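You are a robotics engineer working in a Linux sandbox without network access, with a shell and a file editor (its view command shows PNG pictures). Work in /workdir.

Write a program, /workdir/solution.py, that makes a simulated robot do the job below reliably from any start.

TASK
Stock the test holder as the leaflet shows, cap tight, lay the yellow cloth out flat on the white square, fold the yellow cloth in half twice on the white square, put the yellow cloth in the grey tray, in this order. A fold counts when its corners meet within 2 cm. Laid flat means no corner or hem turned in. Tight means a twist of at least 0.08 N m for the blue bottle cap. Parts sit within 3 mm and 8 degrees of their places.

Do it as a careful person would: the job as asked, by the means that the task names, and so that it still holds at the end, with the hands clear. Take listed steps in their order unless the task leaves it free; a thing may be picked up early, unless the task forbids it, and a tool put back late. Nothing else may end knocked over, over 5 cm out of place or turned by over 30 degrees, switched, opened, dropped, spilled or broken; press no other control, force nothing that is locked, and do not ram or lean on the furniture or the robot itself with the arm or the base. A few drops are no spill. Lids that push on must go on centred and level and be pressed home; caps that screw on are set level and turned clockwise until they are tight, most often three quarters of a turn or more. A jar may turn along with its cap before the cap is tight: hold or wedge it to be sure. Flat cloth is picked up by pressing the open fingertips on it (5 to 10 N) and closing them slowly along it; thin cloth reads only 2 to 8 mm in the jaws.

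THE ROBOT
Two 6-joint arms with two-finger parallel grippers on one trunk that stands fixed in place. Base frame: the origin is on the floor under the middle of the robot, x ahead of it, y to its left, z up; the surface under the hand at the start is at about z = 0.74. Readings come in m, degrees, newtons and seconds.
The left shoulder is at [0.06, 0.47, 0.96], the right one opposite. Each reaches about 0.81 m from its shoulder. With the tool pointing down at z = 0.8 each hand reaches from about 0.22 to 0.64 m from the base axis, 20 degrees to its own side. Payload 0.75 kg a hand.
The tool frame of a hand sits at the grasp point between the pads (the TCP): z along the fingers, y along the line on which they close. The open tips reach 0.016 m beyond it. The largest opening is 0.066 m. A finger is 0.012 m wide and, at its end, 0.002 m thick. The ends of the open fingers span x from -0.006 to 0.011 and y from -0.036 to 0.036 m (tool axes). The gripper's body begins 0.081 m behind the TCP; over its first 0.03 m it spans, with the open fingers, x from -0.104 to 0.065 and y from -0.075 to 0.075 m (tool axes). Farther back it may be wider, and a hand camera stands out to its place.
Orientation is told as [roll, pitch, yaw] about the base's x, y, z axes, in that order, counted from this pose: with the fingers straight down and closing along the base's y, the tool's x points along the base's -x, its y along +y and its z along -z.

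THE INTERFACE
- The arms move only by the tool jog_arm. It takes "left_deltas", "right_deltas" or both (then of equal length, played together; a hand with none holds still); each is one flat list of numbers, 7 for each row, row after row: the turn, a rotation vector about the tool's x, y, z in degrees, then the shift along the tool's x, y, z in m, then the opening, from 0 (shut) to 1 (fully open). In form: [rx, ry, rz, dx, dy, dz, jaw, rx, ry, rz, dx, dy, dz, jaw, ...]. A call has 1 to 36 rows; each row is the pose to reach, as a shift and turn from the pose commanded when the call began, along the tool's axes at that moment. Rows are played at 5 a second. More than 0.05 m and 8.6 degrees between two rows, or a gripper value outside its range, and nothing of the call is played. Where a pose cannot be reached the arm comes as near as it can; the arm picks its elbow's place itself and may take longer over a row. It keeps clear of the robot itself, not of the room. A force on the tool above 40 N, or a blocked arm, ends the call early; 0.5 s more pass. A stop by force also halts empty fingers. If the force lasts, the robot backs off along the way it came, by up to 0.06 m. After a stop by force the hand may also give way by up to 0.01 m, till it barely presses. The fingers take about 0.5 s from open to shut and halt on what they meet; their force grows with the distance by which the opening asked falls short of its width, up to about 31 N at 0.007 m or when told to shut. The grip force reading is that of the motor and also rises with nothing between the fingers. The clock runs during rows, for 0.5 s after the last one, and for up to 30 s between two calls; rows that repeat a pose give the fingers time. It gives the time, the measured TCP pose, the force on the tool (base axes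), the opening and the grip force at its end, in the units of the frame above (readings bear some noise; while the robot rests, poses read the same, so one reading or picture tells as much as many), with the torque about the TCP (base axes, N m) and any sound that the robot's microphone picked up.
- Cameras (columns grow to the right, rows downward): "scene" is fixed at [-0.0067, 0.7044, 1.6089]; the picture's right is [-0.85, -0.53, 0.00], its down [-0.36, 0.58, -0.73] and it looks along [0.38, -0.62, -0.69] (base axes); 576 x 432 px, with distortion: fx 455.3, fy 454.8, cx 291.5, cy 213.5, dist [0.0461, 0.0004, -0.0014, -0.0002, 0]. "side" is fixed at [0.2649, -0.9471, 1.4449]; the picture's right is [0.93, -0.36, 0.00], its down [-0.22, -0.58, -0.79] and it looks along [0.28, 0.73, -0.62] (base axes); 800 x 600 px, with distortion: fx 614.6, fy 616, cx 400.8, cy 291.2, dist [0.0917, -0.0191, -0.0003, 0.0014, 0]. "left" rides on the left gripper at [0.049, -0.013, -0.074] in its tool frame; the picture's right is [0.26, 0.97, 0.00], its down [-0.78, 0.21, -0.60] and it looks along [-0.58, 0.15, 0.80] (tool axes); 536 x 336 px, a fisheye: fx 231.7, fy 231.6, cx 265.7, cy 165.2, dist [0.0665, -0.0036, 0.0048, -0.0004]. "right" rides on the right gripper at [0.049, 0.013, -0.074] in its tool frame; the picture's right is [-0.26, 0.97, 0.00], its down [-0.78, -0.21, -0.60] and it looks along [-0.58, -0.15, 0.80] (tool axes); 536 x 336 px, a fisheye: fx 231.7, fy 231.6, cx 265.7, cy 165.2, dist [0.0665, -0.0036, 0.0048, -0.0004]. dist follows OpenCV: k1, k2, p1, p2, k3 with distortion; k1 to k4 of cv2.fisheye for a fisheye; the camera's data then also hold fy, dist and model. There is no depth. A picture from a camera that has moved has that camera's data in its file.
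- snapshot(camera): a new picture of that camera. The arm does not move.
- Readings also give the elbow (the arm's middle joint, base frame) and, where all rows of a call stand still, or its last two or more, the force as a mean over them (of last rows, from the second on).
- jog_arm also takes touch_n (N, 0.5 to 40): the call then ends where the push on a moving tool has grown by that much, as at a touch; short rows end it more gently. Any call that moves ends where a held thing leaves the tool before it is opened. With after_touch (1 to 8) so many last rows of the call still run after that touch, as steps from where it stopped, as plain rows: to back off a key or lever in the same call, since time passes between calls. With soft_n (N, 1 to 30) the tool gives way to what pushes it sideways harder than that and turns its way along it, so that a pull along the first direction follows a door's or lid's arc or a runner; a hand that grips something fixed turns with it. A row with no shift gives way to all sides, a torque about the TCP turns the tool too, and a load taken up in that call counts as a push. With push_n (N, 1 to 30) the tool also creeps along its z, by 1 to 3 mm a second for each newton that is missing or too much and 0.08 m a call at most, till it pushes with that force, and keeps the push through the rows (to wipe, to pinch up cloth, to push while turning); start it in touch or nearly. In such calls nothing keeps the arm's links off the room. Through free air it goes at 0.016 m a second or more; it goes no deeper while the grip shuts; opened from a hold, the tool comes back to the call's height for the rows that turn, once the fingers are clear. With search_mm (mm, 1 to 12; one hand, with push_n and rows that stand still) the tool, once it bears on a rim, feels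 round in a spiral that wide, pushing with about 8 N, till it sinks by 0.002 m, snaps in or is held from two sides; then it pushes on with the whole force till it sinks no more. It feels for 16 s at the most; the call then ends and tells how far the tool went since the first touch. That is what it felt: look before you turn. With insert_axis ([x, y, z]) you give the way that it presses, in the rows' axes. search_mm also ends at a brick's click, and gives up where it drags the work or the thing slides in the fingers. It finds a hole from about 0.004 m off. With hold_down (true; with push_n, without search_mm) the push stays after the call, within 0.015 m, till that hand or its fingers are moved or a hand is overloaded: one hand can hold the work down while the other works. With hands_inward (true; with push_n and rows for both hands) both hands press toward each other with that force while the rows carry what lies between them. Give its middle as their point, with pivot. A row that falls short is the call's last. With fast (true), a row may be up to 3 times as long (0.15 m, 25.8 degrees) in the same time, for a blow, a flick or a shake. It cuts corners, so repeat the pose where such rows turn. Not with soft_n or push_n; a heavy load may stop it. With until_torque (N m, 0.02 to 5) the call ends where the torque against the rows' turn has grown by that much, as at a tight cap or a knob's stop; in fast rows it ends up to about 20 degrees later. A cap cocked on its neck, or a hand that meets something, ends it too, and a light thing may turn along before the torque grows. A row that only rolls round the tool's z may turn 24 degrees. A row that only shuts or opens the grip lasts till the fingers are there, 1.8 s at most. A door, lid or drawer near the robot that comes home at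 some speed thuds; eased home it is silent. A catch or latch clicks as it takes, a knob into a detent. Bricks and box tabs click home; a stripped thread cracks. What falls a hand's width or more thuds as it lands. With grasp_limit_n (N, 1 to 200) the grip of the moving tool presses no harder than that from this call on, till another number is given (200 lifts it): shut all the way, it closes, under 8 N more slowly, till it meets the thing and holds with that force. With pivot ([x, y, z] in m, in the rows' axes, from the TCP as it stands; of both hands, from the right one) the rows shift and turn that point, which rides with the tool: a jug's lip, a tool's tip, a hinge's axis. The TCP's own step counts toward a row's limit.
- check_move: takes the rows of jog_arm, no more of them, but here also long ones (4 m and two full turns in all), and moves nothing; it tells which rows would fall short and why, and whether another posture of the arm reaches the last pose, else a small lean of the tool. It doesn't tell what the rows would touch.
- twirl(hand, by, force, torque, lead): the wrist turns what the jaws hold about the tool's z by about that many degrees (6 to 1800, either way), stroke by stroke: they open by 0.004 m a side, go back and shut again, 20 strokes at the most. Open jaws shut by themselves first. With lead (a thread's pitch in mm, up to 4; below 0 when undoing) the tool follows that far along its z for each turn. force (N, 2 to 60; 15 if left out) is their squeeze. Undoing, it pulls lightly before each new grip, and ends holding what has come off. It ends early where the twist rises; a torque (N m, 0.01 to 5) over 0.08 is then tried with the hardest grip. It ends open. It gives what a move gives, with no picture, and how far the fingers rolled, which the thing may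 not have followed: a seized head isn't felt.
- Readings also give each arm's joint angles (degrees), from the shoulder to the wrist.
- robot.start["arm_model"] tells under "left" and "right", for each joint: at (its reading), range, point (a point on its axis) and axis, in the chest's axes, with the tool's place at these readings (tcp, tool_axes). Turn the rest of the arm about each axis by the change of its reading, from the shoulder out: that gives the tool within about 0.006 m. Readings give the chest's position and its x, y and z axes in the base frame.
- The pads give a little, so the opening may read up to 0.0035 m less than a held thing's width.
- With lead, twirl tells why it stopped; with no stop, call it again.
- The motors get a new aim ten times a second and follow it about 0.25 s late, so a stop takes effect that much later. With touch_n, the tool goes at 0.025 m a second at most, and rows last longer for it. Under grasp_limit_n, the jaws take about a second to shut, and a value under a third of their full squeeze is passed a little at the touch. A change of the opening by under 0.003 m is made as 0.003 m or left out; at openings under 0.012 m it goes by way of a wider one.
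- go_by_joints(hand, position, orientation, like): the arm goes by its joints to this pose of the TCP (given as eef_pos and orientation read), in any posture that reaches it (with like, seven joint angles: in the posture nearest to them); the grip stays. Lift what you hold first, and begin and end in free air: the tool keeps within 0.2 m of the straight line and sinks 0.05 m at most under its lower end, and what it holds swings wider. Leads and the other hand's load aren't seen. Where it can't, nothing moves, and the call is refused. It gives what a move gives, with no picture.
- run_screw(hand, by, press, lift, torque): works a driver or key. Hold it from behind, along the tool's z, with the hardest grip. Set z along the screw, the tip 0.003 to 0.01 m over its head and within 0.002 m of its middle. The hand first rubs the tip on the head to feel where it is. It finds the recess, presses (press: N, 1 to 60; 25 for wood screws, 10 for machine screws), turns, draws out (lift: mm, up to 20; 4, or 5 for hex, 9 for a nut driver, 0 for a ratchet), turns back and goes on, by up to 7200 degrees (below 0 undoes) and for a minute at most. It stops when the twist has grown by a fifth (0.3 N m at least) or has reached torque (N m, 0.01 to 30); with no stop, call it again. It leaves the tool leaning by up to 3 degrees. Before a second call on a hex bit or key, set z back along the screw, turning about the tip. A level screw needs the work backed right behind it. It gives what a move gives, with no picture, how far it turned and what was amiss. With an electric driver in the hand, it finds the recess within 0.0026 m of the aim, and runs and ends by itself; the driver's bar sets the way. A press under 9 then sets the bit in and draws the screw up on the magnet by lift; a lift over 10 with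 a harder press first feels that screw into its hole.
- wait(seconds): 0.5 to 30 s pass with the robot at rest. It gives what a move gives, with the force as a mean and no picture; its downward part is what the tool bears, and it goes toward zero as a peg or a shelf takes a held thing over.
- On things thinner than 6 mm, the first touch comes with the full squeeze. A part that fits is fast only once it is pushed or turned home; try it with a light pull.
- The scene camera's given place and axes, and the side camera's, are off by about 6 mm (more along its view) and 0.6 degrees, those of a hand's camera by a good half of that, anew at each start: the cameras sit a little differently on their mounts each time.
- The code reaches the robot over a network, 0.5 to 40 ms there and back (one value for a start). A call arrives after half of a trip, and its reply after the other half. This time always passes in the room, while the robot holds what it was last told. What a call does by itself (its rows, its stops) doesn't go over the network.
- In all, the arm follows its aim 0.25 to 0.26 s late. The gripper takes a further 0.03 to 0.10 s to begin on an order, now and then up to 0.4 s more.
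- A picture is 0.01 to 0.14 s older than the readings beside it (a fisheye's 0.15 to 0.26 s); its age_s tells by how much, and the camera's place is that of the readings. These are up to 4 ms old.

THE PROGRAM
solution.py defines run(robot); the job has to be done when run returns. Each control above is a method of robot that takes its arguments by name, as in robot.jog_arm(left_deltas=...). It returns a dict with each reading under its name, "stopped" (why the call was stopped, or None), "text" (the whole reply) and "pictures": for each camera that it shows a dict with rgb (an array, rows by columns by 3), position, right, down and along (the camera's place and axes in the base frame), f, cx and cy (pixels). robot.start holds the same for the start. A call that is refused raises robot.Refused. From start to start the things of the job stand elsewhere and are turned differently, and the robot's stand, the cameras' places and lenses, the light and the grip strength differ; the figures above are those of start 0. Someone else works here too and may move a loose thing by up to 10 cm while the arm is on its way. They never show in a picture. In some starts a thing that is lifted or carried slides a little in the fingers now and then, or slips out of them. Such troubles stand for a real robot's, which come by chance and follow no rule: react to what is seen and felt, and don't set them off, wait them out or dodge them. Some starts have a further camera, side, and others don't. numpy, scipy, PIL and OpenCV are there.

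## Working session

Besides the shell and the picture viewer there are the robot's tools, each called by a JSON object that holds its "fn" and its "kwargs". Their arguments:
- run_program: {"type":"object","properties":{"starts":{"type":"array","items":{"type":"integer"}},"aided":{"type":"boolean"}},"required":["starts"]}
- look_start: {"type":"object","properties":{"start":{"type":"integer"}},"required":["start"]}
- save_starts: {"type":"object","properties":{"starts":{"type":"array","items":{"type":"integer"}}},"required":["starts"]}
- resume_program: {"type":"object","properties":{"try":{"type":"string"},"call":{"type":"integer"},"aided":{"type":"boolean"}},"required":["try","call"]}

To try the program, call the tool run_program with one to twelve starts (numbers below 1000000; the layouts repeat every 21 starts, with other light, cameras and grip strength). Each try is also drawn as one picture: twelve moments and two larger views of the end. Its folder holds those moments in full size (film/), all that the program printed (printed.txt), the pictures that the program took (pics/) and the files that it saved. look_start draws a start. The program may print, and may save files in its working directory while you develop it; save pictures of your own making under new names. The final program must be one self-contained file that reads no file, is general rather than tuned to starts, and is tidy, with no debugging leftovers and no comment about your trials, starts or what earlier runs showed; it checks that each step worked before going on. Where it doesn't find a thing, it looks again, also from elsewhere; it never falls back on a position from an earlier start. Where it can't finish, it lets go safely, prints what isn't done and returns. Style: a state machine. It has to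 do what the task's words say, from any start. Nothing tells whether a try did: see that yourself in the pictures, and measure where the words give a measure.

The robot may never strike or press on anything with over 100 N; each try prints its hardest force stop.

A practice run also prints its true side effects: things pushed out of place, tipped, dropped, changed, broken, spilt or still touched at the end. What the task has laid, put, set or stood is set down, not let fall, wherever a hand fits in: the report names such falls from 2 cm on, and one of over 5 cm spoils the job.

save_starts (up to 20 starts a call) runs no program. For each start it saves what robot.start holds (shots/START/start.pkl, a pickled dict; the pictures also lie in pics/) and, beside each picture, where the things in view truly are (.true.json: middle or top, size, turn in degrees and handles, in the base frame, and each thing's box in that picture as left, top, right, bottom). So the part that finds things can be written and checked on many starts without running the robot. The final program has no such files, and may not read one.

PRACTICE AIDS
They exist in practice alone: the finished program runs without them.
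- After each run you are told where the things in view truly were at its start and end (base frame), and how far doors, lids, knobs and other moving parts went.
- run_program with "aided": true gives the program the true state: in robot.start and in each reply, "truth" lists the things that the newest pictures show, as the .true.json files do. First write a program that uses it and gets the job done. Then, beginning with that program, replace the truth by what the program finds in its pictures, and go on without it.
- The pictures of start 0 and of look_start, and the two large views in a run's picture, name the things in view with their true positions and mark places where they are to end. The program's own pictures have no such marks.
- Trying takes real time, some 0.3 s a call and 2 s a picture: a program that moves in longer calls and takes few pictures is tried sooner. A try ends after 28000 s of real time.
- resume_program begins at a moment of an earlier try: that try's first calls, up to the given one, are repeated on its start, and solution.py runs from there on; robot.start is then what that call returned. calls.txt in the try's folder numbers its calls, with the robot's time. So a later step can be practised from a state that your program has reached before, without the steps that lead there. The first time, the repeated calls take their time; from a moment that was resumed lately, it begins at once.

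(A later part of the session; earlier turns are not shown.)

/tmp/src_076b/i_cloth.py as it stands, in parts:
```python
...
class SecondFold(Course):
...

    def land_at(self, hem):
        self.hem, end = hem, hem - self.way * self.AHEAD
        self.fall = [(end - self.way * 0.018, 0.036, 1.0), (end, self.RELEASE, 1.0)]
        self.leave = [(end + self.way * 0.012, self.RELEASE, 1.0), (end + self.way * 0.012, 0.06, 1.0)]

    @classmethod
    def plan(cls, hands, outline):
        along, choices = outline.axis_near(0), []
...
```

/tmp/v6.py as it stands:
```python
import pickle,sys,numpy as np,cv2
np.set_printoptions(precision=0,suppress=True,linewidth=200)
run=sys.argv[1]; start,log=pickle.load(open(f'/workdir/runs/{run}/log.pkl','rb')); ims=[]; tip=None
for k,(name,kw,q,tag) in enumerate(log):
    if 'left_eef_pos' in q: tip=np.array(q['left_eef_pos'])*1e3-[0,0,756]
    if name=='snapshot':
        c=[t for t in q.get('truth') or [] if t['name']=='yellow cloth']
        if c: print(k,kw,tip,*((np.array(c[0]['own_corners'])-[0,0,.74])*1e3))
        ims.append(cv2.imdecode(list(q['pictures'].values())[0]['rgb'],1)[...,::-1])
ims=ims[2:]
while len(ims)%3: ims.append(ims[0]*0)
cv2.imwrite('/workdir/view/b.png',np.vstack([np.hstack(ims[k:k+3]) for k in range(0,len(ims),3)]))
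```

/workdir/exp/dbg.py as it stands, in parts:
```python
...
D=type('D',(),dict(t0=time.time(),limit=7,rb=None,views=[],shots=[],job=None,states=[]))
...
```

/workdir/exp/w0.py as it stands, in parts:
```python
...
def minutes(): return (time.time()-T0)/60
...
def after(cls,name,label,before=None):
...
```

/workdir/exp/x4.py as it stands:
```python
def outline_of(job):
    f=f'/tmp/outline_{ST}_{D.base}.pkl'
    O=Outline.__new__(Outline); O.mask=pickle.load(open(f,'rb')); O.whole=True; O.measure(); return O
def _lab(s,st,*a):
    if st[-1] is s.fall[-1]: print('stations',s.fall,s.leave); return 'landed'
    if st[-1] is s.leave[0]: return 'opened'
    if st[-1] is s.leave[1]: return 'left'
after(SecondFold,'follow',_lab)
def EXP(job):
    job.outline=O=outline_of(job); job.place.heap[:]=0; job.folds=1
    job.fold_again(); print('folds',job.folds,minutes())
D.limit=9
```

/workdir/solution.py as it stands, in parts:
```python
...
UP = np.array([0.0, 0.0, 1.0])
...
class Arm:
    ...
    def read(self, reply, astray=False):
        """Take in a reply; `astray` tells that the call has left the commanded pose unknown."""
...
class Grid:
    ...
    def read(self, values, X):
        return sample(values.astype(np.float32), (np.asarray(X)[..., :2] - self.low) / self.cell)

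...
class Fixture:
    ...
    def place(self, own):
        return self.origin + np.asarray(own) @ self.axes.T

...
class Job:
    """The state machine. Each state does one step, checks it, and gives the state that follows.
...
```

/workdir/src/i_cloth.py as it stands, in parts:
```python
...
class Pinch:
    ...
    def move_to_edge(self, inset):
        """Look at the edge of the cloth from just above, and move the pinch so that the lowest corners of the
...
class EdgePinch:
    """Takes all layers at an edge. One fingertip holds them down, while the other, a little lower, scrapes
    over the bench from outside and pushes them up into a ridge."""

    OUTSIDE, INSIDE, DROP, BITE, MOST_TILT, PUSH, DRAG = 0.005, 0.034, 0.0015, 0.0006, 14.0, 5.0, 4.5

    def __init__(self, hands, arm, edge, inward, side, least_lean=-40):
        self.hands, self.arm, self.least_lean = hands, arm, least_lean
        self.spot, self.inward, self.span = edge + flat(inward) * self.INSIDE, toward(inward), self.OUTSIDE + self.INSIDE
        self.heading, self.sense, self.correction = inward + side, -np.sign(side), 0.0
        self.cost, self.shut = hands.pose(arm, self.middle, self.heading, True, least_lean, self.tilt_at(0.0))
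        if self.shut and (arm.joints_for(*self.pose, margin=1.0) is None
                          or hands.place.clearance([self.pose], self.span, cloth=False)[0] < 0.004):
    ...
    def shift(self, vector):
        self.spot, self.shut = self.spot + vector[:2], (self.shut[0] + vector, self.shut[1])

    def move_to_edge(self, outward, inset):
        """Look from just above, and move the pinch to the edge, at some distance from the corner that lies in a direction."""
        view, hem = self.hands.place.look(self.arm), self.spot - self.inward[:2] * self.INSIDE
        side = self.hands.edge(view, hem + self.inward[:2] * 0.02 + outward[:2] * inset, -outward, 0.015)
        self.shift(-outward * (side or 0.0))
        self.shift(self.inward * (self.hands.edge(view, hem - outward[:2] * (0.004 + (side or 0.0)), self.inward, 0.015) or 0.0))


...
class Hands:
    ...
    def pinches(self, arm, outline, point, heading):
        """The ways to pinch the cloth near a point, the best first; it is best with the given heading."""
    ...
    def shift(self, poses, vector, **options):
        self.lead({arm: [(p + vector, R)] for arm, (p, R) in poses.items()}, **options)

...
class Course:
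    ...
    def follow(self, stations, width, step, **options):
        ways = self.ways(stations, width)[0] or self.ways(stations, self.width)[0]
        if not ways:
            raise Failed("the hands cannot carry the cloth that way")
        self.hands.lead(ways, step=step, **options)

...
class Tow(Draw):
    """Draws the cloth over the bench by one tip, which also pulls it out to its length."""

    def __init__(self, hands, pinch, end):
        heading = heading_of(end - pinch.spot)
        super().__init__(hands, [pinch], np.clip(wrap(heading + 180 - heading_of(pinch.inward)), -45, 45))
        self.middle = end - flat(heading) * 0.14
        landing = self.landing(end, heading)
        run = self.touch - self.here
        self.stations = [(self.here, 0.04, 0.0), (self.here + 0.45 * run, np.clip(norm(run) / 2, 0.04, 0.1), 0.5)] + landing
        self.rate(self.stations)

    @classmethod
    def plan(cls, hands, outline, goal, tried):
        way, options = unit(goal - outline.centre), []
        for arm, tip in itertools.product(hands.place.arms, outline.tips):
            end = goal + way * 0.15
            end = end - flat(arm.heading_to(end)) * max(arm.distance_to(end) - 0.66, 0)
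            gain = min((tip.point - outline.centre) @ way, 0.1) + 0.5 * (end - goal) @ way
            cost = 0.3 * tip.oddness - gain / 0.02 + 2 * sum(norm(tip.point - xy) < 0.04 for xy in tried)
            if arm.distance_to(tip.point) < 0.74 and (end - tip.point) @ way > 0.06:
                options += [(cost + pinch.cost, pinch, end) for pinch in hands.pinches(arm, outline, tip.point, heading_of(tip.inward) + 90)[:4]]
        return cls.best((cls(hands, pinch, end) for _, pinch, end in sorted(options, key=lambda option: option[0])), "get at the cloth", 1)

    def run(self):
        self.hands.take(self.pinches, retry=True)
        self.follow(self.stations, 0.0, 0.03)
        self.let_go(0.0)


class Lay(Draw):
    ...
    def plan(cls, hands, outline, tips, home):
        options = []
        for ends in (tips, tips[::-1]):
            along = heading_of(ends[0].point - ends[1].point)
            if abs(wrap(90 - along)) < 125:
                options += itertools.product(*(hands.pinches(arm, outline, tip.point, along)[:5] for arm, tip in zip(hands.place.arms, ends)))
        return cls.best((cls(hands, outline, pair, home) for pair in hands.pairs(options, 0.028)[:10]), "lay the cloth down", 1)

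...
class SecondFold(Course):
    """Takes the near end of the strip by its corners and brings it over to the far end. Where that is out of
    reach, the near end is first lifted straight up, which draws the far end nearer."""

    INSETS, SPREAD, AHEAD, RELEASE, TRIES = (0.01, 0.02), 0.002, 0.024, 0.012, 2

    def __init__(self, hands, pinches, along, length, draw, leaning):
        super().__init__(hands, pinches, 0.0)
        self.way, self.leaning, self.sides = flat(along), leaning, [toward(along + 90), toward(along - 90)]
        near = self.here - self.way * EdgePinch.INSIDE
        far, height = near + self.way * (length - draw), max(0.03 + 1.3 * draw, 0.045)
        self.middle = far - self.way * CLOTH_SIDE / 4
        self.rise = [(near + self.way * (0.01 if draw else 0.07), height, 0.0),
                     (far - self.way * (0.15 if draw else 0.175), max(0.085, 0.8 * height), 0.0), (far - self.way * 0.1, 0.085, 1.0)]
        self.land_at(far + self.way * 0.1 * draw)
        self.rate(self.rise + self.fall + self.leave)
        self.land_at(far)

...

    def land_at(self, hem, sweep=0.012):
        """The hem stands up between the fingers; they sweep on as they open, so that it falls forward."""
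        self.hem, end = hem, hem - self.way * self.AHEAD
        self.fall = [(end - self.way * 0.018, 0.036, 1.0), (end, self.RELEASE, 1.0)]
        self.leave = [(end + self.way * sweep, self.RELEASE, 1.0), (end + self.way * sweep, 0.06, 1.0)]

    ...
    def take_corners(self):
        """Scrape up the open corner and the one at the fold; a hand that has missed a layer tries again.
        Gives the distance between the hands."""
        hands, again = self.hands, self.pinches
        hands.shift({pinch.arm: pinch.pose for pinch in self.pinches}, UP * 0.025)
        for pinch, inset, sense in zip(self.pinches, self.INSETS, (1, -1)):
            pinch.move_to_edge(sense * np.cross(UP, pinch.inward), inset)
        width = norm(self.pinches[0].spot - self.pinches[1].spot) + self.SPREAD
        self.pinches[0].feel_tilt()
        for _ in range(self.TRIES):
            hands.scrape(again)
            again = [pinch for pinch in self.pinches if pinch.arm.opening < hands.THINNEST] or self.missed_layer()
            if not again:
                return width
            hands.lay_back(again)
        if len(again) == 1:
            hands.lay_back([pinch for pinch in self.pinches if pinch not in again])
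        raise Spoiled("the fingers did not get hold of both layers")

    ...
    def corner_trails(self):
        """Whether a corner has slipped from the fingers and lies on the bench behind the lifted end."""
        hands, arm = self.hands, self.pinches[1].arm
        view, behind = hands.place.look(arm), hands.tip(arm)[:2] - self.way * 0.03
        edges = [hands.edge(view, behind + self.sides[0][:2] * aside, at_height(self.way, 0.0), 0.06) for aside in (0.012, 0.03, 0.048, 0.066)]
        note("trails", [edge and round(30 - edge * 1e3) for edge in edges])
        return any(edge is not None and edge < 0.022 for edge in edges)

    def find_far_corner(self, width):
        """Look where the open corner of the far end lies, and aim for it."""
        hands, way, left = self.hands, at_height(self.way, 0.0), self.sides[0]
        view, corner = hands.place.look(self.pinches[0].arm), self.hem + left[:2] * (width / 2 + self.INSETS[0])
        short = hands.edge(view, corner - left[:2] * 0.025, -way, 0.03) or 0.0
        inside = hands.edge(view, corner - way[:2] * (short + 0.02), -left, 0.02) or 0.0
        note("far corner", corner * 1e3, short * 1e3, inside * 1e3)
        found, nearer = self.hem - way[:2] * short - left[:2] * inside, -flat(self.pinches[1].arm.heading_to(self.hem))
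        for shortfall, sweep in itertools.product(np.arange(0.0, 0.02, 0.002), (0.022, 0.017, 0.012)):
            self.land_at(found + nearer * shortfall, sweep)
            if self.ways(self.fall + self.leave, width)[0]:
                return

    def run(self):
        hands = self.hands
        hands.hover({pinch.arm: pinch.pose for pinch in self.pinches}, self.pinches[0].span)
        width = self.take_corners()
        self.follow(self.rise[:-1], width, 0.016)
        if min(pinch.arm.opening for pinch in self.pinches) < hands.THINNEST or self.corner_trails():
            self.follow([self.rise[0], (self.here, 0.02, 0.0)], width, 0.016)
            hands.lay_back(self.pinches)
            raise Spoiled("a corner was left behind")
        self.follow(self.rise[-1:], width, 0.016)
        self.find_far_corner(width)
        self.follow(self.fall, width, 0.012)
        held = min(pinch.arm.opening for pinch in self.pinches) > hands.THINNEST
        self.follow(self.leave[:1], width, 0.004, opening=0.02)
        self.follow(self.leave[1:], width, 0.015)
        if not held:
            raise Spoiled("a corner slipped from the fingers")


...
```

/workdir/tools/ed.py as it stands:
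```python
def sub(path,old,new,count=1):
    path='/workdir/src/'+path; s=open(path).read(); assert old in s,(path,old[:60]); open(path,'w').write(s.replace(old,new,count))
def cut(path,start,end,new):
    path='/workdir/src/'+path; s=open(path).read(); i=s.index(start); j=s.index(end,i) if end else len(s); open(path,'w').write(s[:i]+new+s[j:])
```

{"fn": "resume_program", "kwargs": {"try": "055_start38", "call": 235, "aided": true}}

```text
start 38: the program ran to its end; ended at 428 s after 34 calls; force stops 0; side effects: none; picture: runs/078_start38/film.png
truly, at the start (base frame, m): cleaner bottle middle [0.572, -0.107, 0.776], turned 79.0 degrees; black loupe middle [0.518, -0.3, 0.755], turned -3.0 degrees; orange brush middle [0.579, -0.196, 0.745], turned -164.0 degrees; green test cell middle [0.571, -0.294, 0.765], turned 42.0 degrees; green test cell middle [0.657, -0.187, 0.765], turned -159.0 degrees; green test cell middle [0.662, -0.395, 0.765], turned -113.0 degrees; blue bottle cap middle [0.62, -0.387, 0.747], turned -159.0 degrees; yellow cloth middle [0.33, -0.18, 0.76], its own corners [[0.309, -0.111, 0.741], [0.261, -0.184, 0.741], [0.305, -0.255, 0.741], [0.412, -0.165, 0.74]], 26% lying open; white square top [0.435, 0.09, 0.74], turned -90.0 degrees; grey tray top [0.341, -0.456, 0.743], turned -91.0 degrees; grey tray middle [0.341, -0.456, 0.751], turned -91.0 degrees; green safe speaker middle [0.347, -0.586, 0.756], turned -90.0 degrees; silver power switch middle [0.305, -0.586, 0.757], turned -90.0 degrees; green safe speaker middle [0.347, -0.622, 0.756], turned -90.0 degrees; silver power switch middle [0.305, -0.622, 0.757], turned -90.0 degrees; white parts board middle [0.325, -0.64, 0.747], turned -90.0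 degrees
truly, at the end (base frame, m): cleaner bottle middle [0.572, -0.107, 0.776], turned 79.0 degrees; black loupe middle [0.518, -0.3, 0.755], turned -3.0 degrees; orange brush middle [0.579, -0.196, 0.745], turned -164.0 degrees; green test cell middle [0.571, -0.294, 0.765], turned 42.0 degrees; green test cell middle [0.657, -0.187, 0.765], turned -159.0 degrees; green test cell middle [0.662, -0.395, 0.765], turned -113.0 degrees; blue bottle cap middle [0.62, -0.387, 0.747], turned -159.0 degrees; yellow cloth middle [0.518, 0.114, 0.746], its own corners [[0.56, 0.177, 0.742], [0.595, 0.159, 0.741], [0.548, 0.164, 0.744], [0.558, 0.175, 0.741]], 27% lying open; white square top [0.435, 0.09, 0.74], turned -90.0 degrees; grey tray top [0.341, -0.456, 0.743], turned -91.0 degrees; blue t-shirt middle [0.505, 0.417, 0.757], its own corners (two of the hem, then the upper outer ends) [[0.349, 0.239, 0.767], [0.602, 0.361, 0.796], [0.644, 0.41, 0.799], [0.304, 0.541, 0.744]], the middle of its top edge [0.587, 0.537, 0.757], 30% lying open
```

```bash
cd /workdir; cat runs/078_start38/out.txt | cut -c1-300; python3 /tmp/v6.py 078_start38 | cut -c1-200
```

```text
RESUMED /workdir/runs/055_start38/states.pkl inspect_cloth
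   SecondFold 3.5 [('l', [326, 175], 90), ('r', [328, 78], 90)] turn 0 way [1. 0.]
      edge [-1.5 -1.5 -1.5 -1.  -1.5]
      edge [0.5 0.5 0.5 0.5 0.5]
      edge [4.5 6.  6.5 7.  7.5]
      edge [-0.5  0.   0.5  0.5  0. ]
      felt [0.32 1.63] 0.5
      shut [ 0.967 -3.131  1.402] [-1.377  2.618  6.537]
      scraped [('l', 0.0017), ('r', 0.0025)]
      edge [23.  22.5 22.  21.5 21.5]
      under the corner 22
      edge []
      edge []
      edge [58.5]
      edge [57. 55. 53. 51. 37.]
      trails [None, None, -29, -23]
      edge [1.5 1.5 1.5 1.5 2. ]
      edge [-1.  -1.  -1.  -1.5 -1.5]
      far corner [552.224 183.667] 1.500000000000029 -0.9999999999999836
stations [(array([0.509, 0.128]), 0.036, 1.0), (array([0.527, 0.128]), 0.012, 1.0)] [(array([0.544, 0.128]), 0.012, 1.0), (array([0.544, 0.128]), 0.06, 1.0)]
    @ landed 263 1.7 2.3 top 33 [36,48,1] [12,37,32] [11,40,27] [34,47,0] max 41
    @ opened 266 19.6 20.1 top 34 [18,48,2] [39,27,28] [2,32,5] [16,46,1] max 44
    @ left 269 19.6 20.1 top 29 [16,49,2] [51,31,1] [4,36,4] [14,47,1] max 47
folds 1 2.92306356827418
END 269 427.5
7 {'camera': 'left'} [309. 167.  25.] [566. 177.   5.] [309. 182.   3.] [303. 180.   1.] [559. 175.   3.]
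9 {'camera': 'right'} [309. 167.  25.] [566. 177.   5.] [309. 182.   3.] [303. 180.   1.] [559. 175.   3.]
18 {'camera': 'left'} [365. 170.  34.] [559. 177.   5.] [373. 165.  52.] [374. 168.  47.] [559. 174.   4.]
21 {'camera': 'right'} [385. 170.  90.] [557. 178.   5.] [384. 167. 102.] [383. 169.  97.] [557. 175.   3.]
24 {'camera': 'left'} [461. 171.  91.] [557. 178.   5.] [459. 165. 103.] [458. 168.  97.] [557. 175.   3.]
26 {'camera': 'left'} [539. 172.  20.] [560. 176.   1.] [536. 165.  32.] [535. 168.  27.] [558. 175.   0.]
27 {'camera': 'right'} [539. 172.  20.] [560. 176.   1.] [536. 165.  32.] [535. 168.  27.] [558. 175.   0.]
29 {'camera': 'left'} [557. 174.  20.] [560. 177.   2.] [581. 156.  28.] [544. 162.   4.] [558. 175.   1.]
30 {'camera': 'right'} [557. 174.  20.] [560. 177.   2.] [581. 156.  28.] [544. 161.   5.] [558. 175.   1.]
32 {'camera': 'left'} [555. 173.  66.] [560. 177.   2.] [595. 159.   1.] [548. 164.   4.] [558. 175.   1.]
33 {'camera': 'right'} [555. 173.  66.] [560. 177.   2.] [595. 159.   1.] [548. 164.   4.] [558. 175.   1.]
```

View /workdir/view/b.png

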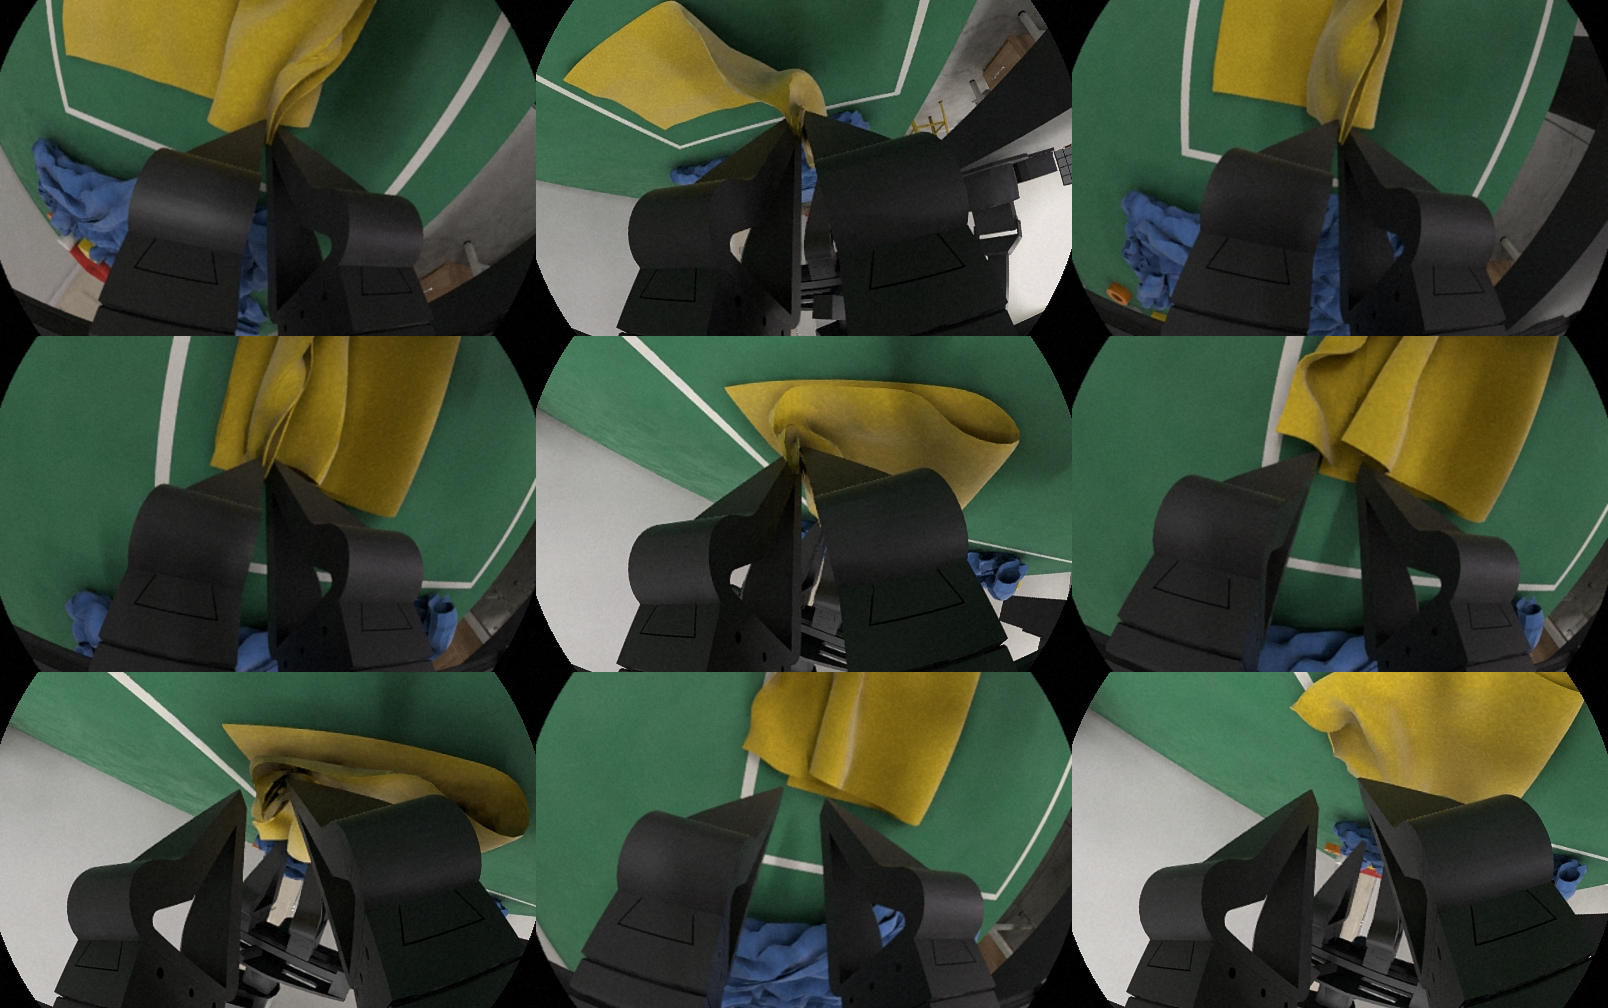

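```bash
cd /workdir; python3 - <<'E'
import sys; sys.path.insert(0,'tools')
from ed import *
sub('i_cloth.py',"(0.01, 0.02), 0.002, 0.024, 0.012, 2","(0.01, 0.02), 0.002, 0.016, 0.012, 2")
sub('i_cloth.py',"0.005, 0.034, 0.0015,","0.005, 0.032, 0.0015,")
cut('i_cloth.py',"    def land_at(self, hem, sweep","    @classmethod\n    def plan(cls, hands, outline):\n        along, choices",'''    def land_at(self, hem):
        """The hem comes in low, so that the flap is taut, and the fingers go on as they open, so that it falls forward."""
        self.hem, end = hem, hem - self.way * self.AHEAD
        self.fall = [(end - self.way * 0.055, 0.028, 1.0), (end, self.RELEASE, 1.0)]
        self.leave = [(end + self.way * 0.009, self.RELEASE, 1.0), (end + self.way * 0.009, 0.06, 1.0)]

''')
sub('i_cloth.py','''        for shortfall, sweep in itertools.product(np.arange(0.0, 0.02, 0.002), (0.022, 0.017, 0.012)):
            self.land_at(found + nearer * shortfall, sweep)
''','''        for shortfall in np.arange(0.0, 0.02, 0.002):
            self.land_at(found + nearer * shortfall)
''')
sub('i_cloth.py',"self.follow(self.leave[:1], width, 0.004, opening=0.02)","self.follow(self.leave[:1], width, 0.003, opening=0.018)")
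sub('i_cloth.py',"(far - self.way * 0.1, 0.085, 1.0)]","(far - self.way * 0.125, 0.072, 1.0)]")
sub('i_cloth.py','''            pinch.move_to_edge(sense * np.cross(UP, pinch.inward), inset)
''','''            pinch.move_to_edge(sense * np.cross(UP, pinch.inward), inset)
        self.pinches[1].shift(self.pinches[1].inward * -0.005)
''')
sub('i_cloth.py','''        """Scrape up the open corner and the one at the fold; a hand that has missed a layer tries again.
        Gives the distance between the hands."""''','''        """Scrape up the open corner and, with a shorter bite, the one at the fold; a hand that has missed a layer
        tries again. Gives the distance between the hands."""''')
E
python3 tools/build.py dev exp/w0.py exp/x4.py && python3 -c "import ast;ast.parse(open('solution.py').read())" && grep -n "way \* 0.055\|inward \* -0.005\|0.125, 0.072" solution.py | cut -c1-140
```

```text
2739:                     (far - self.way * (0.15 if draw else 0.175), max(0.085, 0.8 * height), 0.0), (far - self.way * 0.125, 0.072, 1.0)]
2750:        self.fall = [(end - self.way * 0.055, 0.028, 1.0), (end, self.RELEASE, 1.0)]
2776:        self.pinches[1].shift(self.pinches[1].inward * -0.005)
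```

{"fn": "resume_program", "kwargs": {"try": "055_start38", "call": 235, "aided": true}}

```text
start 38: the program ran to its end; ended at 427 s after 34 calls; force stops 0; side effects: none; picture: runs/079_start38/film.png
truly, at the start (base frame, m): cleaner bottle middle [0.572, -0.107, 0.776], turned 79.0 degrees; black loupe middle [0.518, -0.3, 0.755], turned -3.0 degrees; orange brush middle [0.579, -0.196, 0.745], turned -164.0 degrees; green test cell middle [0.571, -0.294, 0.765], turned 42.0 degrees; green test cell middle [0.657, -0.187, 0.765], turned -159.0 degrees; green test cell middle [0.662, -0.395, 0.765], turned -113.0 degrees; blue bottle cap middle [0.62, -0.387, 0.747], turned -159.0 degrees; yellow cloth middle [0.33, -0.18, 0.76], its own corners [[0.309, -0.111, 0.741], [0.261, -0.184, 0.741], [0.305, -0.255, 0.741], [0.412, -0.165, 0.74]], 26% lying open; white square top [0.435, 0.09, 0.74], turned -90.0 degrees; grey tray top [0.341, -0.456, 0.743], turned -91.0 degrees; grey tray middle [0.341, -0.456, 0.751], turned -91.0 degrees; green safe speaker middle [0.347, -0.586, 0.756], turned -90.0 degrees; silver power switch middle [0.305, -0.586, 0.757], turned -90.0 degrees; green safe speaker middle [0.347, -0.622, 0.756], turned -90.0 degrees; silver power switch middle [0.305, -0.622, 0.757], turned -90.0 degrees; white parts board middle [0.325, -0.64, 0.747], turned -90.0 degrees
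truly, at the end (base frame, m): cleaner bottle middle [0.572, -0.107, 0.776], turned 79.0 degrees; black loupe middle [0.518, -0.3, 0.755], turned -3.0 degrees; orange brush middle [0.579, -0.196, 0.745], turned -164.0 degrees; green test cell middle [0.571, -0.294, 0.765], turned 42.0 degrees; green test cell middle [0.657, -0.187, 0.765], turned -159.0 degrees; green test cell middle [0.662, -0.395, 0.765], turned -113.0 degrees; blue bottle cap middle [0.62, -0.387, 0.747], turned -159.0 degrees; yellow cloth middle [0.504, 0.116, 0.745], its own corners [[0.56, 0.175, 0.745], [0.558, 0.169, 0.755], [0.556, 0.167, 0.756], [0.559, 0.174, 0.744]], 24% lying open; white square top [0.435, 0.09, 0.74], turned -90.0 degrees; grey tray top [0.341, -0.456, 0.743], turned -91.0 degrees; blue t-shirt middle [0.505, 0.417, 0.757], its own corners (two of the hem, then the upper outer ends) [[0.349, 0.239, 0.767], [0.602, 0.361, 0.796], [0.644, 0.41, 0.799], [0.304, 0.541, 0.744]], the middle of its top edge [0.587, 0.537, 0.757], 30% lying open; leaflet middle [0.814, -0.296, 0.873], turned -88.0 degrees
```

```bash
cd /workdir; cat runs/079_start38/out.txt | cut -c1-300; python3 /tmp/v6.py 079_start38 | cut -c1-200
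```

```text
RESUMED /workdir/runs/055_start38/states.pkl inspect_cloth
   SecondFold 3.7 [('l', [324, 175], 90), ('r', [326, 78], 90)] turn 0 way [1. 0.]
      edge [-2.  -1.5 -1.5 -1.5 -2. ]
      edge [0.5 0.5 0.5 0.5 0.5]
      edge [5.  5.5 6.5 7.5 7.5]
      edge [0.  0.  0.5 0.5 0.5]
      felt [0.26 1.28] 0.2
      shut [-3.205 -2.853  1.656] [-3.114  4.104  6.896]
      scraped [('l', 0.0017), ('r', 0.0019)]
      edge [23.  25.5 28.  31.  31.5]
      under the corner 28
      edge [46.  45.  44.5 43.5 42.5]
      edge [42.  41.  40.  39.  37.5]
      edge [37.5 36.  35.  33.5 32. ]
      edge [31.5 30.  29.  27.  26. ]
      trails [-15, -10, -5, 1]
      edge [0.5 0.5 1.  1.5 1.5]
      edge [1. 1. 1. 1. 1.]
      far corner [552.224 183.686] 1.0000000000000286 1.0000000000000182
stations [(array([0.48 , 0.126]), 0.028, 1.0), (array([0.535, 0.126]), 0.012, 1.0)] [(array([0.544, 0.126]), 0.012, 1.0), (array([0.544, 0.126]), 0.06, 1.0)]
    @ landed 263 1.7 1.9 top 30 [28,48,6] [10,44,18] [10,40,7] [27,47,4] max 22
    @ opened 266 18.4 17.5 top 24 [17,49,5] [11,44,6] [11,37,10] [16,47,4] max 14
    @ left 269 18.4 17.5 top 21 [15,49,5] [13,43,15] [11,41,16] [14,48,4] max 14
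folds 1 2.7318790197372436
END 269 427.0
7 {'camera': 'left'} [308. 168.  25.] [566. 177.   5.] [309. 182.   3.] [303. 180.   1.] [559. 175.   3.]
9 {'camera': 'right'} [308. 168.  25.] [566. 177.   5.] [309. 182.   3.] [303. 180.   1.] [559. 175.   3.]
18 {'camera': 'left'} [361. 168.  34.] [558. 176.   4.] [372. 174.  42.] [375. 173.  29.] [559. 173.   4.]
21 {'camera': 'right'} [385. 170.  90.] [558. 176.   4.] [383. 174.  89.] [382. 170.  77.] [559. 173.   4.]
24 {'camera': 'left'} [438. 172.  79.] [558. 176.   4.] [434. 174.  78.] [434. 170.  65.] [559. 173.   4.]
26 {'camera': 'left'} [546. 170.  20.] [560. 174.   6.] [542. 170.  18.] [542. 166.   7.] [559. 173.   4.]
27 {'camera': 'right'} [546. 170.  20.] [560. 174.   6.] [542. 170.  18.] [542. 166.   7.] [559. 173.   4.]
29 {'camera': 'left'} [557. 173.  20.] [560. 175.   5.] [554. 170.   6.] [554. 163.  10.] [559. 173.   4.]
30 {'camera': 'right'} [557. 173.  20.] [560. 175.   5.] [554. 170.   6.] [554. 163.  10.] [559. 173.   4.]
32 {'camera': 'left'} [556. 171.  66.] [560. 175.   5.] [558. 169.  15.] [556. 167.  16.] [559. 174.   4.]
33 {'camera': 'right'} [556. 171.  66.] [560. 175.   5.] [558. 169.  15.] [556. 167.  16.] [559. 174.   4.]
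```

View /workdir/view/b.png

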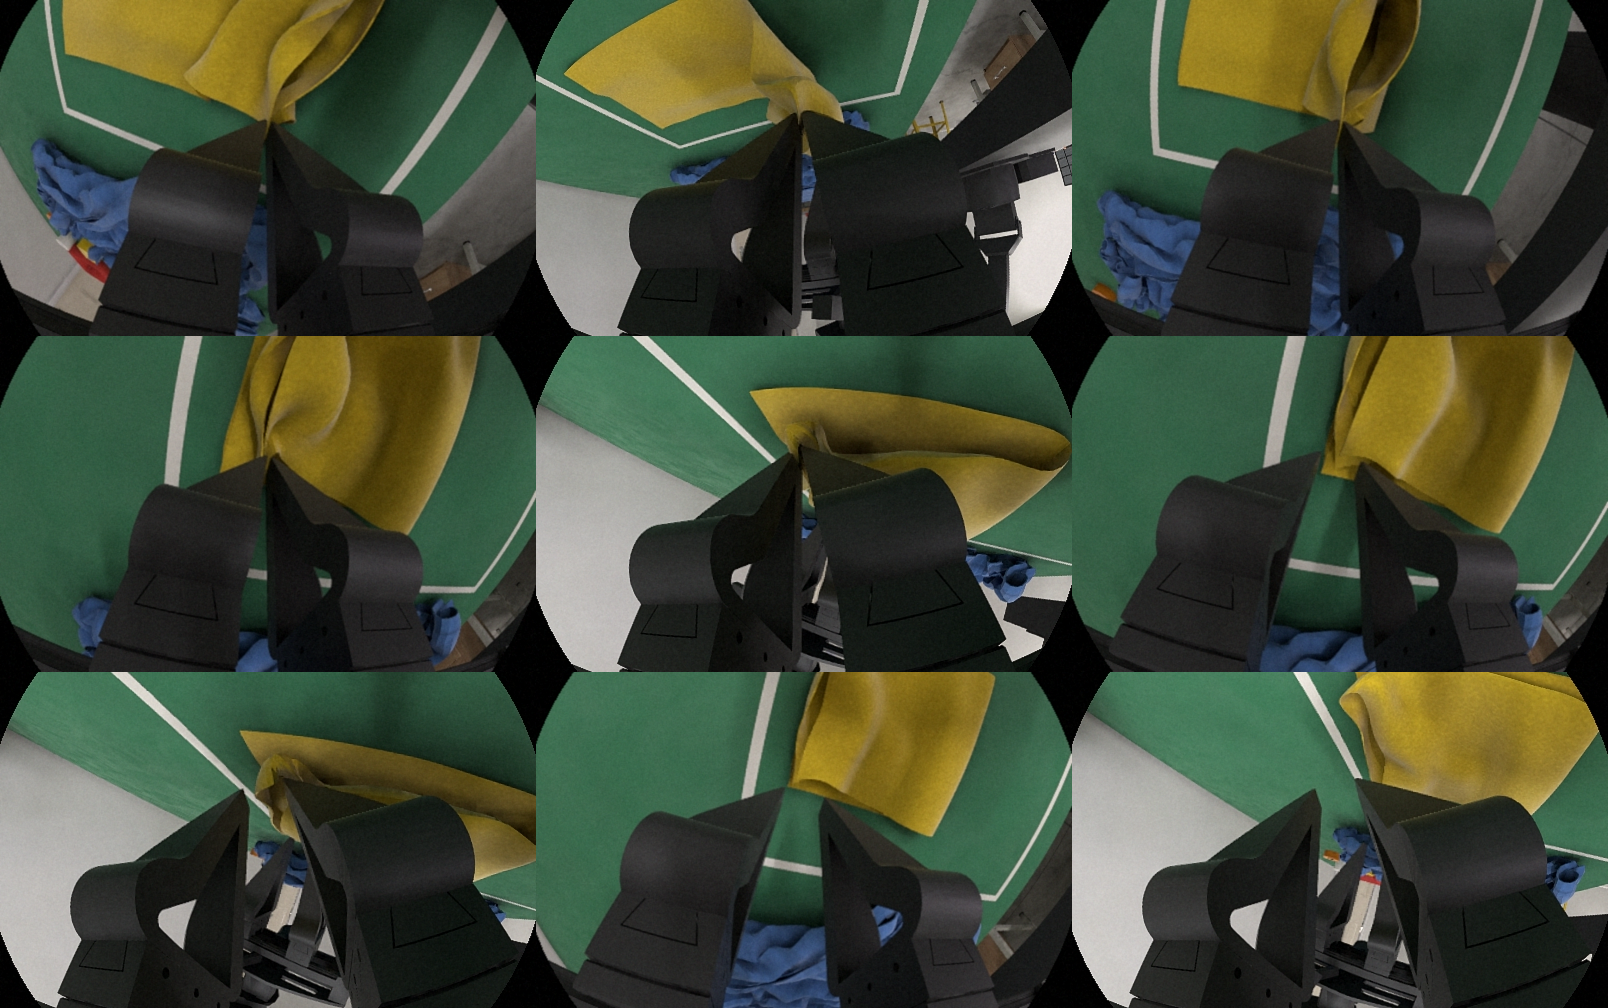

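```bash
cd /workdir; sed -n 1,162p src/i_cloth.py; cat exp/w2.py | head -30; cat exp/stop.txt
```

```text
# ---------------------------------------------------------------- seeing the cloth

CLOTH_GRID = Grid([0.18, -0.72], [0.76, 0.54], 0.002)
CLOTH_SIDE = 0.25


def flat(heading):
    return toward(heading)[:2]


class Tip:
    """A pointed place of the cloth's outline, and how much it differs from a corner that lies flat."""

    def __init__(self, point, inward, oddness):
        self.point, self.inward, self.oddness = point, inward, oddness


class Outline:
    """The cloth as seen from above."""

    def __init__(self, views, z):
        grid = CLOTH_GRID
        yellow, seen = np.ones(grid.shape, np.float32), np.zeros(grid.shape, bool)
        for view in views:
            sees, rgb = grid.look(view, z)
            yellow[sees] = np.minimum(yellow[sees], likeness("cloth", rgb))
            seen |= sees
        patches, count = ndimage.label(ndimage.binary_opening((yellow > 0.5) & seen, np.ones((3, 3))))
        sizes = np.bincount(patches.ravel())[1:]
        if not count or sizes.max() * grid.cell ** 2 < 0.003:
            raise Moved("the cloth is not to be seen")
        self.mask = ndimage.binary_fill_holes(ndimage.binary_closing(patches == 1 + sizes.argmax(), iterations=2))
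        self.whole = seen[ndimage.binary_dilation(self.mask, iterations=2)].mean() > 0.998
        self.measure()

    def measure(self):
        grid = CLOTH_GRID
        self.share, self.centre = self.mask.sum() * (grid.cell / CLOTH_SIDE) ** 2, grid.xy[self.mask].mean(0)
        self.inside = (ndimage.distance_transform_edt(self.mask) - ndimage.distance_transform_edt(~self.mask)) * grid.cell
        border = max(cv2.findContours(self.mask.astype(np.uint8), cv2.RETR_EXTERNAL, cv2.CHAIN_APPROX_NONE)[0], key=len)
        self.border = border[:, 0] * grid.cell + grid.low
        self.box = cv2.boxPoints(cv2.minAreaRect(self.border.astype(np.float32))).astype(float)
        self.sides = norm(self.box[1:3] - self.box[:2]) + grid.cell
        self.gaps = norm(self.box[:, None] - self.border).min(1)
        self.tips = self.find_tips()
        self.corners = np.array([self.corner(self.axis_near(0) + turn) for turn in (45, 135, 225, 315)])
        self.hem_lengths = norm(self.corners - np.roll(self.corners, 1, 0))

    def depth_at(self, X):
        return CLOTH_GRID.read(self.inside + 1, X) - 1

    def reach(self, point, heading):
        """How far the cloth goes on from a point."""
        steps = np.arange(0.0, 0.4, 0.001)
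        return steps[np.argmax(self.depth_at(point + steps[:, None] * flat(heading)) < 0)]

    def axis_near(self, heading):
        """The heading along a side of the cloth that comes nearest to a given one."""
        return heading + wrap(4 * (heading_of(self.box[1] - self.box[0]) - heading)) / 4

    def widths(self, heading):
        """The cloth's length along a heading, near its one side, in the middle and near its other side."""
        spots = [self.centre + flat(heading + side) * max(self.reach(self.centre, heading + side) - 0.025, 0) * abs(side) / 90
                 for side in (90, 0, -90)]
        return np.array([self.reach(spot, heading) + self.reach(spot, heading + 180) for spot in spots])

    def corner(self, heading):
        return self.border[np.argmax(self.border @ flat(heading))]

    def lies_flat(self, leniency):
        """Whether four whole hems show. Some leniency, up to 1, lets a slight skew pass, or the very tip of a corner that stands up."""
        depths = self.depth_at(np.linspace(self.corners, np.roll(self.corners, 1, 0), 30)[2:-2])
        return (self.share > 1.005 - 0.028 * leniency and self.hem_lengths.min() > 0.238 - 0.007 * leniency
                and -0.015 - 0.007 * leniency < depths.min() and depths.max() < 0.0125 + 0.004 * leniency)

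    def is_open(self, pleated):
        """Whether no more is amiss than some wrinkles, or the pleat that a long pull on a corner leaves."""
        return (self.lies_flat(2.8) or pleated and self.share > 0.85) and abs(self.axis_near(0)) < 25

    def slack(self):
        """For each corner, how much a pull on it may straighten the cloth."""
        diagonals, short = norm(self.corners - np.roll(self.corners, 2, 0)), np.maximum(0.246 - self.hem_lengths, 0)
        blunt = [ramp(min(self.tips, key=lambda tip: norm(tip.point - corner)).oddness, 0.5, 1.0) for corner in self.corners]
        return (np.roll(diagonals, 1) - diagonals + short + np.roll(short, -1)) / 2 - 0.012 * np.array(blunt)

    def folds(self, leniency):
        """How many times the cloth is neatly folded in half: 0 if it lies flat, None if it is in disorder."""
        widths = np.array([self.widths(self.axis_near(0) + turn) for turn in (0, 90)])
        halved = widths.mean(1) < 0.75 * CLOTH_SIDE
        if not halved.any():
            return 0 if self.lies_flat(leniency) else None
        least, most = np.where(halved, 0.113, 0.238), np.where(halved, 0.147 if halved.all() else 0.137, 0.27)
        square = self.gaps.max() < (0.022 if halved.all() else 0.017)
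        return int(halved.sum()) if square and np.all((least < widths.min(1)) & (widths.max(1) < most)) else None

    def is_quarter(self):
        """Whether the cloth has kept the size and, roughly, the shape of a quarter."""
        return 0.2 < self.share < 0.32 and self.sides.max() < 0.165

    def midway(self, point, heading):
        """The middle of the cloth on a line through a point."""
        return point + flat(heading) * (self.reach(point, heading) - self.reach(point, heading + 180)) / 2

    def find_tips(self):
        lengths = np.r_[0, np.cumsum(norm(np.diff(self.border, axis=0)))]
        border = np.stack([np.interp(np.arange(0, lengths[-1], 0.002), lengths, column) for column in self.border.T], 1)
        smooth, angles = ndimage.gaussian_filter1d(border, 1.0, axis=0, mode="wrap"), []
        for reach in (26, 13):
            back, ahead = (unit(np.roll(smooth, k, 0) - smooth) for k in (reach, -reach))
            inward = unit(back + ahead)
            angles.append(np.where(self.depth_at(smooth + 0.008 * inward) > 0.002,
                                   np.degrees(np.arccos(np.clip(np.sum(back * ahead, 1), -1, 1))), 180))
        sharpest = (angles[1] == ndimage.minimum_filter1d(angles[1], 25, mode="wrap")) & (angles[1] < 150)
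        return [Tip(border[k], inward[k], (abs(angles[0][k] - 93) + abs(angles[1][k] - 96)) / 40) for k in np.flatnonzero(sharpest)]

    def spot_near(self, point, closing, opening):
        """The place nearest to a point where both fingertips, closing along a heading, come down on cloth."""
        spots = CLOTH_GRID.xy[self.mask]
        spots = spots[norm(spots - point) < 0.08]
        half = flat(closing) * opening / 2
        good = np.minimum(self.depth_at(spots + half), self.depth_at(spots - half)) > 0.009
        return spots[good][np.argmin(norm(spots[good] - point))] if good.any() else None

    def hems(self, tried):
        """Pairs of tips that may be the ends of one hem, with a cost for each, the likeliest first.
        Tips at the places that have been tried count as less likely."""
        pairs = []
        for first, second in itertools.combinations(self.tips, 2):
            span = second.point - first.point
            across = (self.border - first.point) @ unit([-span[1], span[0]])
            beyond = min(across.max(), -across.min())
            length = (norm(span) - CLOTH_SIDE) / (0.02 if norm(span) > CLOTH_SIDE else 0.1 - 0.08 * self.share)
            again = sum(norm(tip.point - xy) < 0.06 for tip in (first, second) for xy in tried) * (0.3 + 0.9 * ramp(self.share, 0.9, 0.7))
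            if norm(span) > 0.12:
                pairs.append((min(first.oddness, 2) + min(second.oddness, 2) + abs(length) + beyond / 0.02 + again, first, second))
        return sorted(pairs, key=lambda pair: pair[0])


# ---------------------------------------------------------------- handling the cloth

class Pinch:
    """Where a hand takes the cloth; its fingers close across the heading. `inward` leads to more of the cloth."""

    def __init__(self, hands, arm, spot, heading, inward, least_lean=-40):
        self.hands, self.arm, self.spot, self.heading, self.least_lean = hands, arm, spot, heading, least_lean
        self.inward = at_height(unit(inward), 0.0)
        self.cost, self.pose = hands.pose(arm, hands.point(spot), heading, True, least_lean)
        if self.pose and hands.place.clearance([self.pose], hands.OPENING, cloth=False)[0] < 0.004:
            self.cost, self.pose = np.inf, None

    def move_to_edge(self, inset):
        """Look at the edge of the cloth from just above, and move the pinch so that the lowest corners of the
        fingertips come down that far inside."""
        edge, across = self.hands.edge(self.hands.place.look(self.arm), self.spot, self.inward, 0.025), self.pose[1][:, 0]
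        corner = -np.sign(across[2]) * across @ self.inward * self.hands.TIP_WIDTH / 2
        askew = abs(self.pose[1][:, 1] @ self.inward) * self.hands.OPENING / 2
        shift = self.inward * (0.0 if edge is None else np.clip(edge + inset + askew - corner, -0.012, 0.012))
        self.spot, self.pose = self.spot + shift[:2], (self.pose[0] + shift, self.pose[1])


D.limit=12
Stow.ALL_LAYERS=0.001
def _follow(self,st,width,step,rest=0):
    arms=[p.arm for p in self.pinches]; O=np.zeros(2)
    if st is self.rise:
        Course.follow(self,st[:1],width,step); rel('low',arms,self.here); Course.follow(self,st[1:],width,step,rest); rel('hang',arms,st[-1][0])
    else: Course.follow(self,st,width,step,rest); rel('down' if st is self.fall else 'back',arms,st[-1][0])
FirstFold.follow=SecondFold.follow=_follow
def tagged(cls,name):
    old=getattr(cls,name)
    def new(self,*a):
        t=D.rb.tag; D.rb.tag='snap edge'; r=old(self,*a); D.rb.tag=t; return r
    setattr(cls,name,new)
tagged(Pinch,'move_to_edge'); tagged(EdgePinch,'move_to_edge')
def _sf(self,st,w,step):
    for part in (st[:1],st[1:8],st[8:11],st[11:13],st[13:]): Course.follow(self,part,w,step); rel('carry',[self.pinches[0].arm],part[-1][0])
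Stow.follow=_sf
def _stop(self): print('SPREAD'); return None
_stop.__name__='spread'; Job.spread=_stop
def _check(self): print('STOWED',minutes()); return None
_check.__name__='check_holder'; Job.check_holder=_check
def _choose(self): return self.inspect_cloth
_choose.__name__='choose_part'; Job.choose_part=_choose; Job.stocked=property(lambda s:bool(s.place.goals))
False
```

```bash
cd /workdir; grep -n "limit\|stop.txt" exp/dbg.py exp/rec.py tools/build.py | cut -c1-220; python3 - <<'E'
import sys; sys.path.insert(0,'tools')
from ed import *
sub('i_cloth.py',"edge is not None and edge < 0.022 for edge in edges","edge is not None and edge < 0.014 for edge in edges")
E
cat > exp/w5.py <<'E'
D.limit=40
def _lab(s,st,*a):
    if st[-1] is s.leave[1]: return 'left'
after(SecondFold,'follow',_lab)
def _check(self): print('STOWED',minutes()); return None
_check.__name__='check_holder'; Job.check_holder=_check
def _choose(self): return self.inspect_cloth
_choose.__name__='choose_part'; Job.choose_part=_choose; Job.stocked=property(lambda s:bool(s.place.goals))
E
cat tools/build.py; python3 tools/build.py dev exp/w0.py exp/w5.py && python3 -c "import ast;ast.parse(open('solution.py').read())" && tail -22 solution.py | cut -c1-200; cp -r src /tmp/src_080
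```

```text
exp/dbg.py:16:            if time.time()-D.t0>60*D.limit: print('TIME LIMIT'); raise KeyboardInterrupt
exp/dbg.py:25:D=type('D',(),dict(t0=time.time(),limit=7,rb=None,views=[],shots=[],job=None,states=[]))
exp/dbg.py:75:    if state and os.path.exists('/workdir/exp/stop.txt'):
exp/dbg.py:76:        try: stop=eval(open('/workdir/exp/stop.txt').read() or 'False',dict(globals(),J=state.__self__,S=state.__name__,t=rb.t))
exp/dbg.py:98:    except BaseException: traceback.print_exc(file=sys.stdout,limit=0 if isinstance(sys.exc_info()[1],KeyboardInterrupt) else None)
"""build.py: lib.py only; build.py dev [files]: solution.py with the harness; build.py final: the clean program"""
import sys,glob,re
txt=''.join(open(p).read() for p in sorted(glob.glob('/workdir/src/[a-y]_*.py')))
open('/workdir/lib.py','w').write(txt+'\n\ndef note(*a,**k):\n    if a and VERBOSE: print("   ",*a)\nVERBOSE=False\n')
if len(sys.argv)>1:
    if sys.argv[1]=='final': txt=re.sub(r'^ *note\(.*\n','',txt,flags=re.M)
    else: txt+=''.join(open(a).read() for a in ['/workdir/exp/dbg.py']+sys.argv[2:])
    compile(txt,'solution.py','exec')
    open('/workdir/solution.py','w').write(txt)
    rb=D.rb; t=rb.tag; rb.tag='snap '+label
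    for a in arms: rb.snapshot(camera=a.hand)
    rb.tag=t; c=thing('yellow cloth')
    if not c: print('    ',label,'no truth'); return
    C=np.array(c['own_corners']); f=lambda X:str(mm([*(X[:2]-origin),X[2]-.74])).replace(' ','')
    print('    @',label,len(rb.log)+D.base,*[f'{a.opening*1e3:.1f}' for a in arms],'top',mm(c['top_z']-.74),*[f(x) for x in C],'max',mm(max(norm(x-y) for x in C for y in C)))
def after(cls,name,label,before=None):
    old=getattr(cls,name)
    def new(self,*a,**k):
        if before: before(self,*a)
        r=old(self,*a,**k); l=label(self,*a)
        if l: rel(l,[p.arm for p in self.pinches],np.mean([D.job.hands.tip(p.arm)[:2] for p in self.pinches],0))
        return r
    setattr(cls,name,new)
D.limit=40
def _lab(s,st,*a):
    if st[-1] is s.leave[1]: return 'left'
after(SecondFold,'follow',_lab)
def _check(self): print('STOWED',minutes()); return None
_check.__name__='check_holder'; Job.check_holder=_check
def _choose(self): return self.inspect_cloth
_choose.__name__='choose_part'; Job.choose_part=_choose; Job.stocked=property(lambda s:bool(s.place.goals))
```

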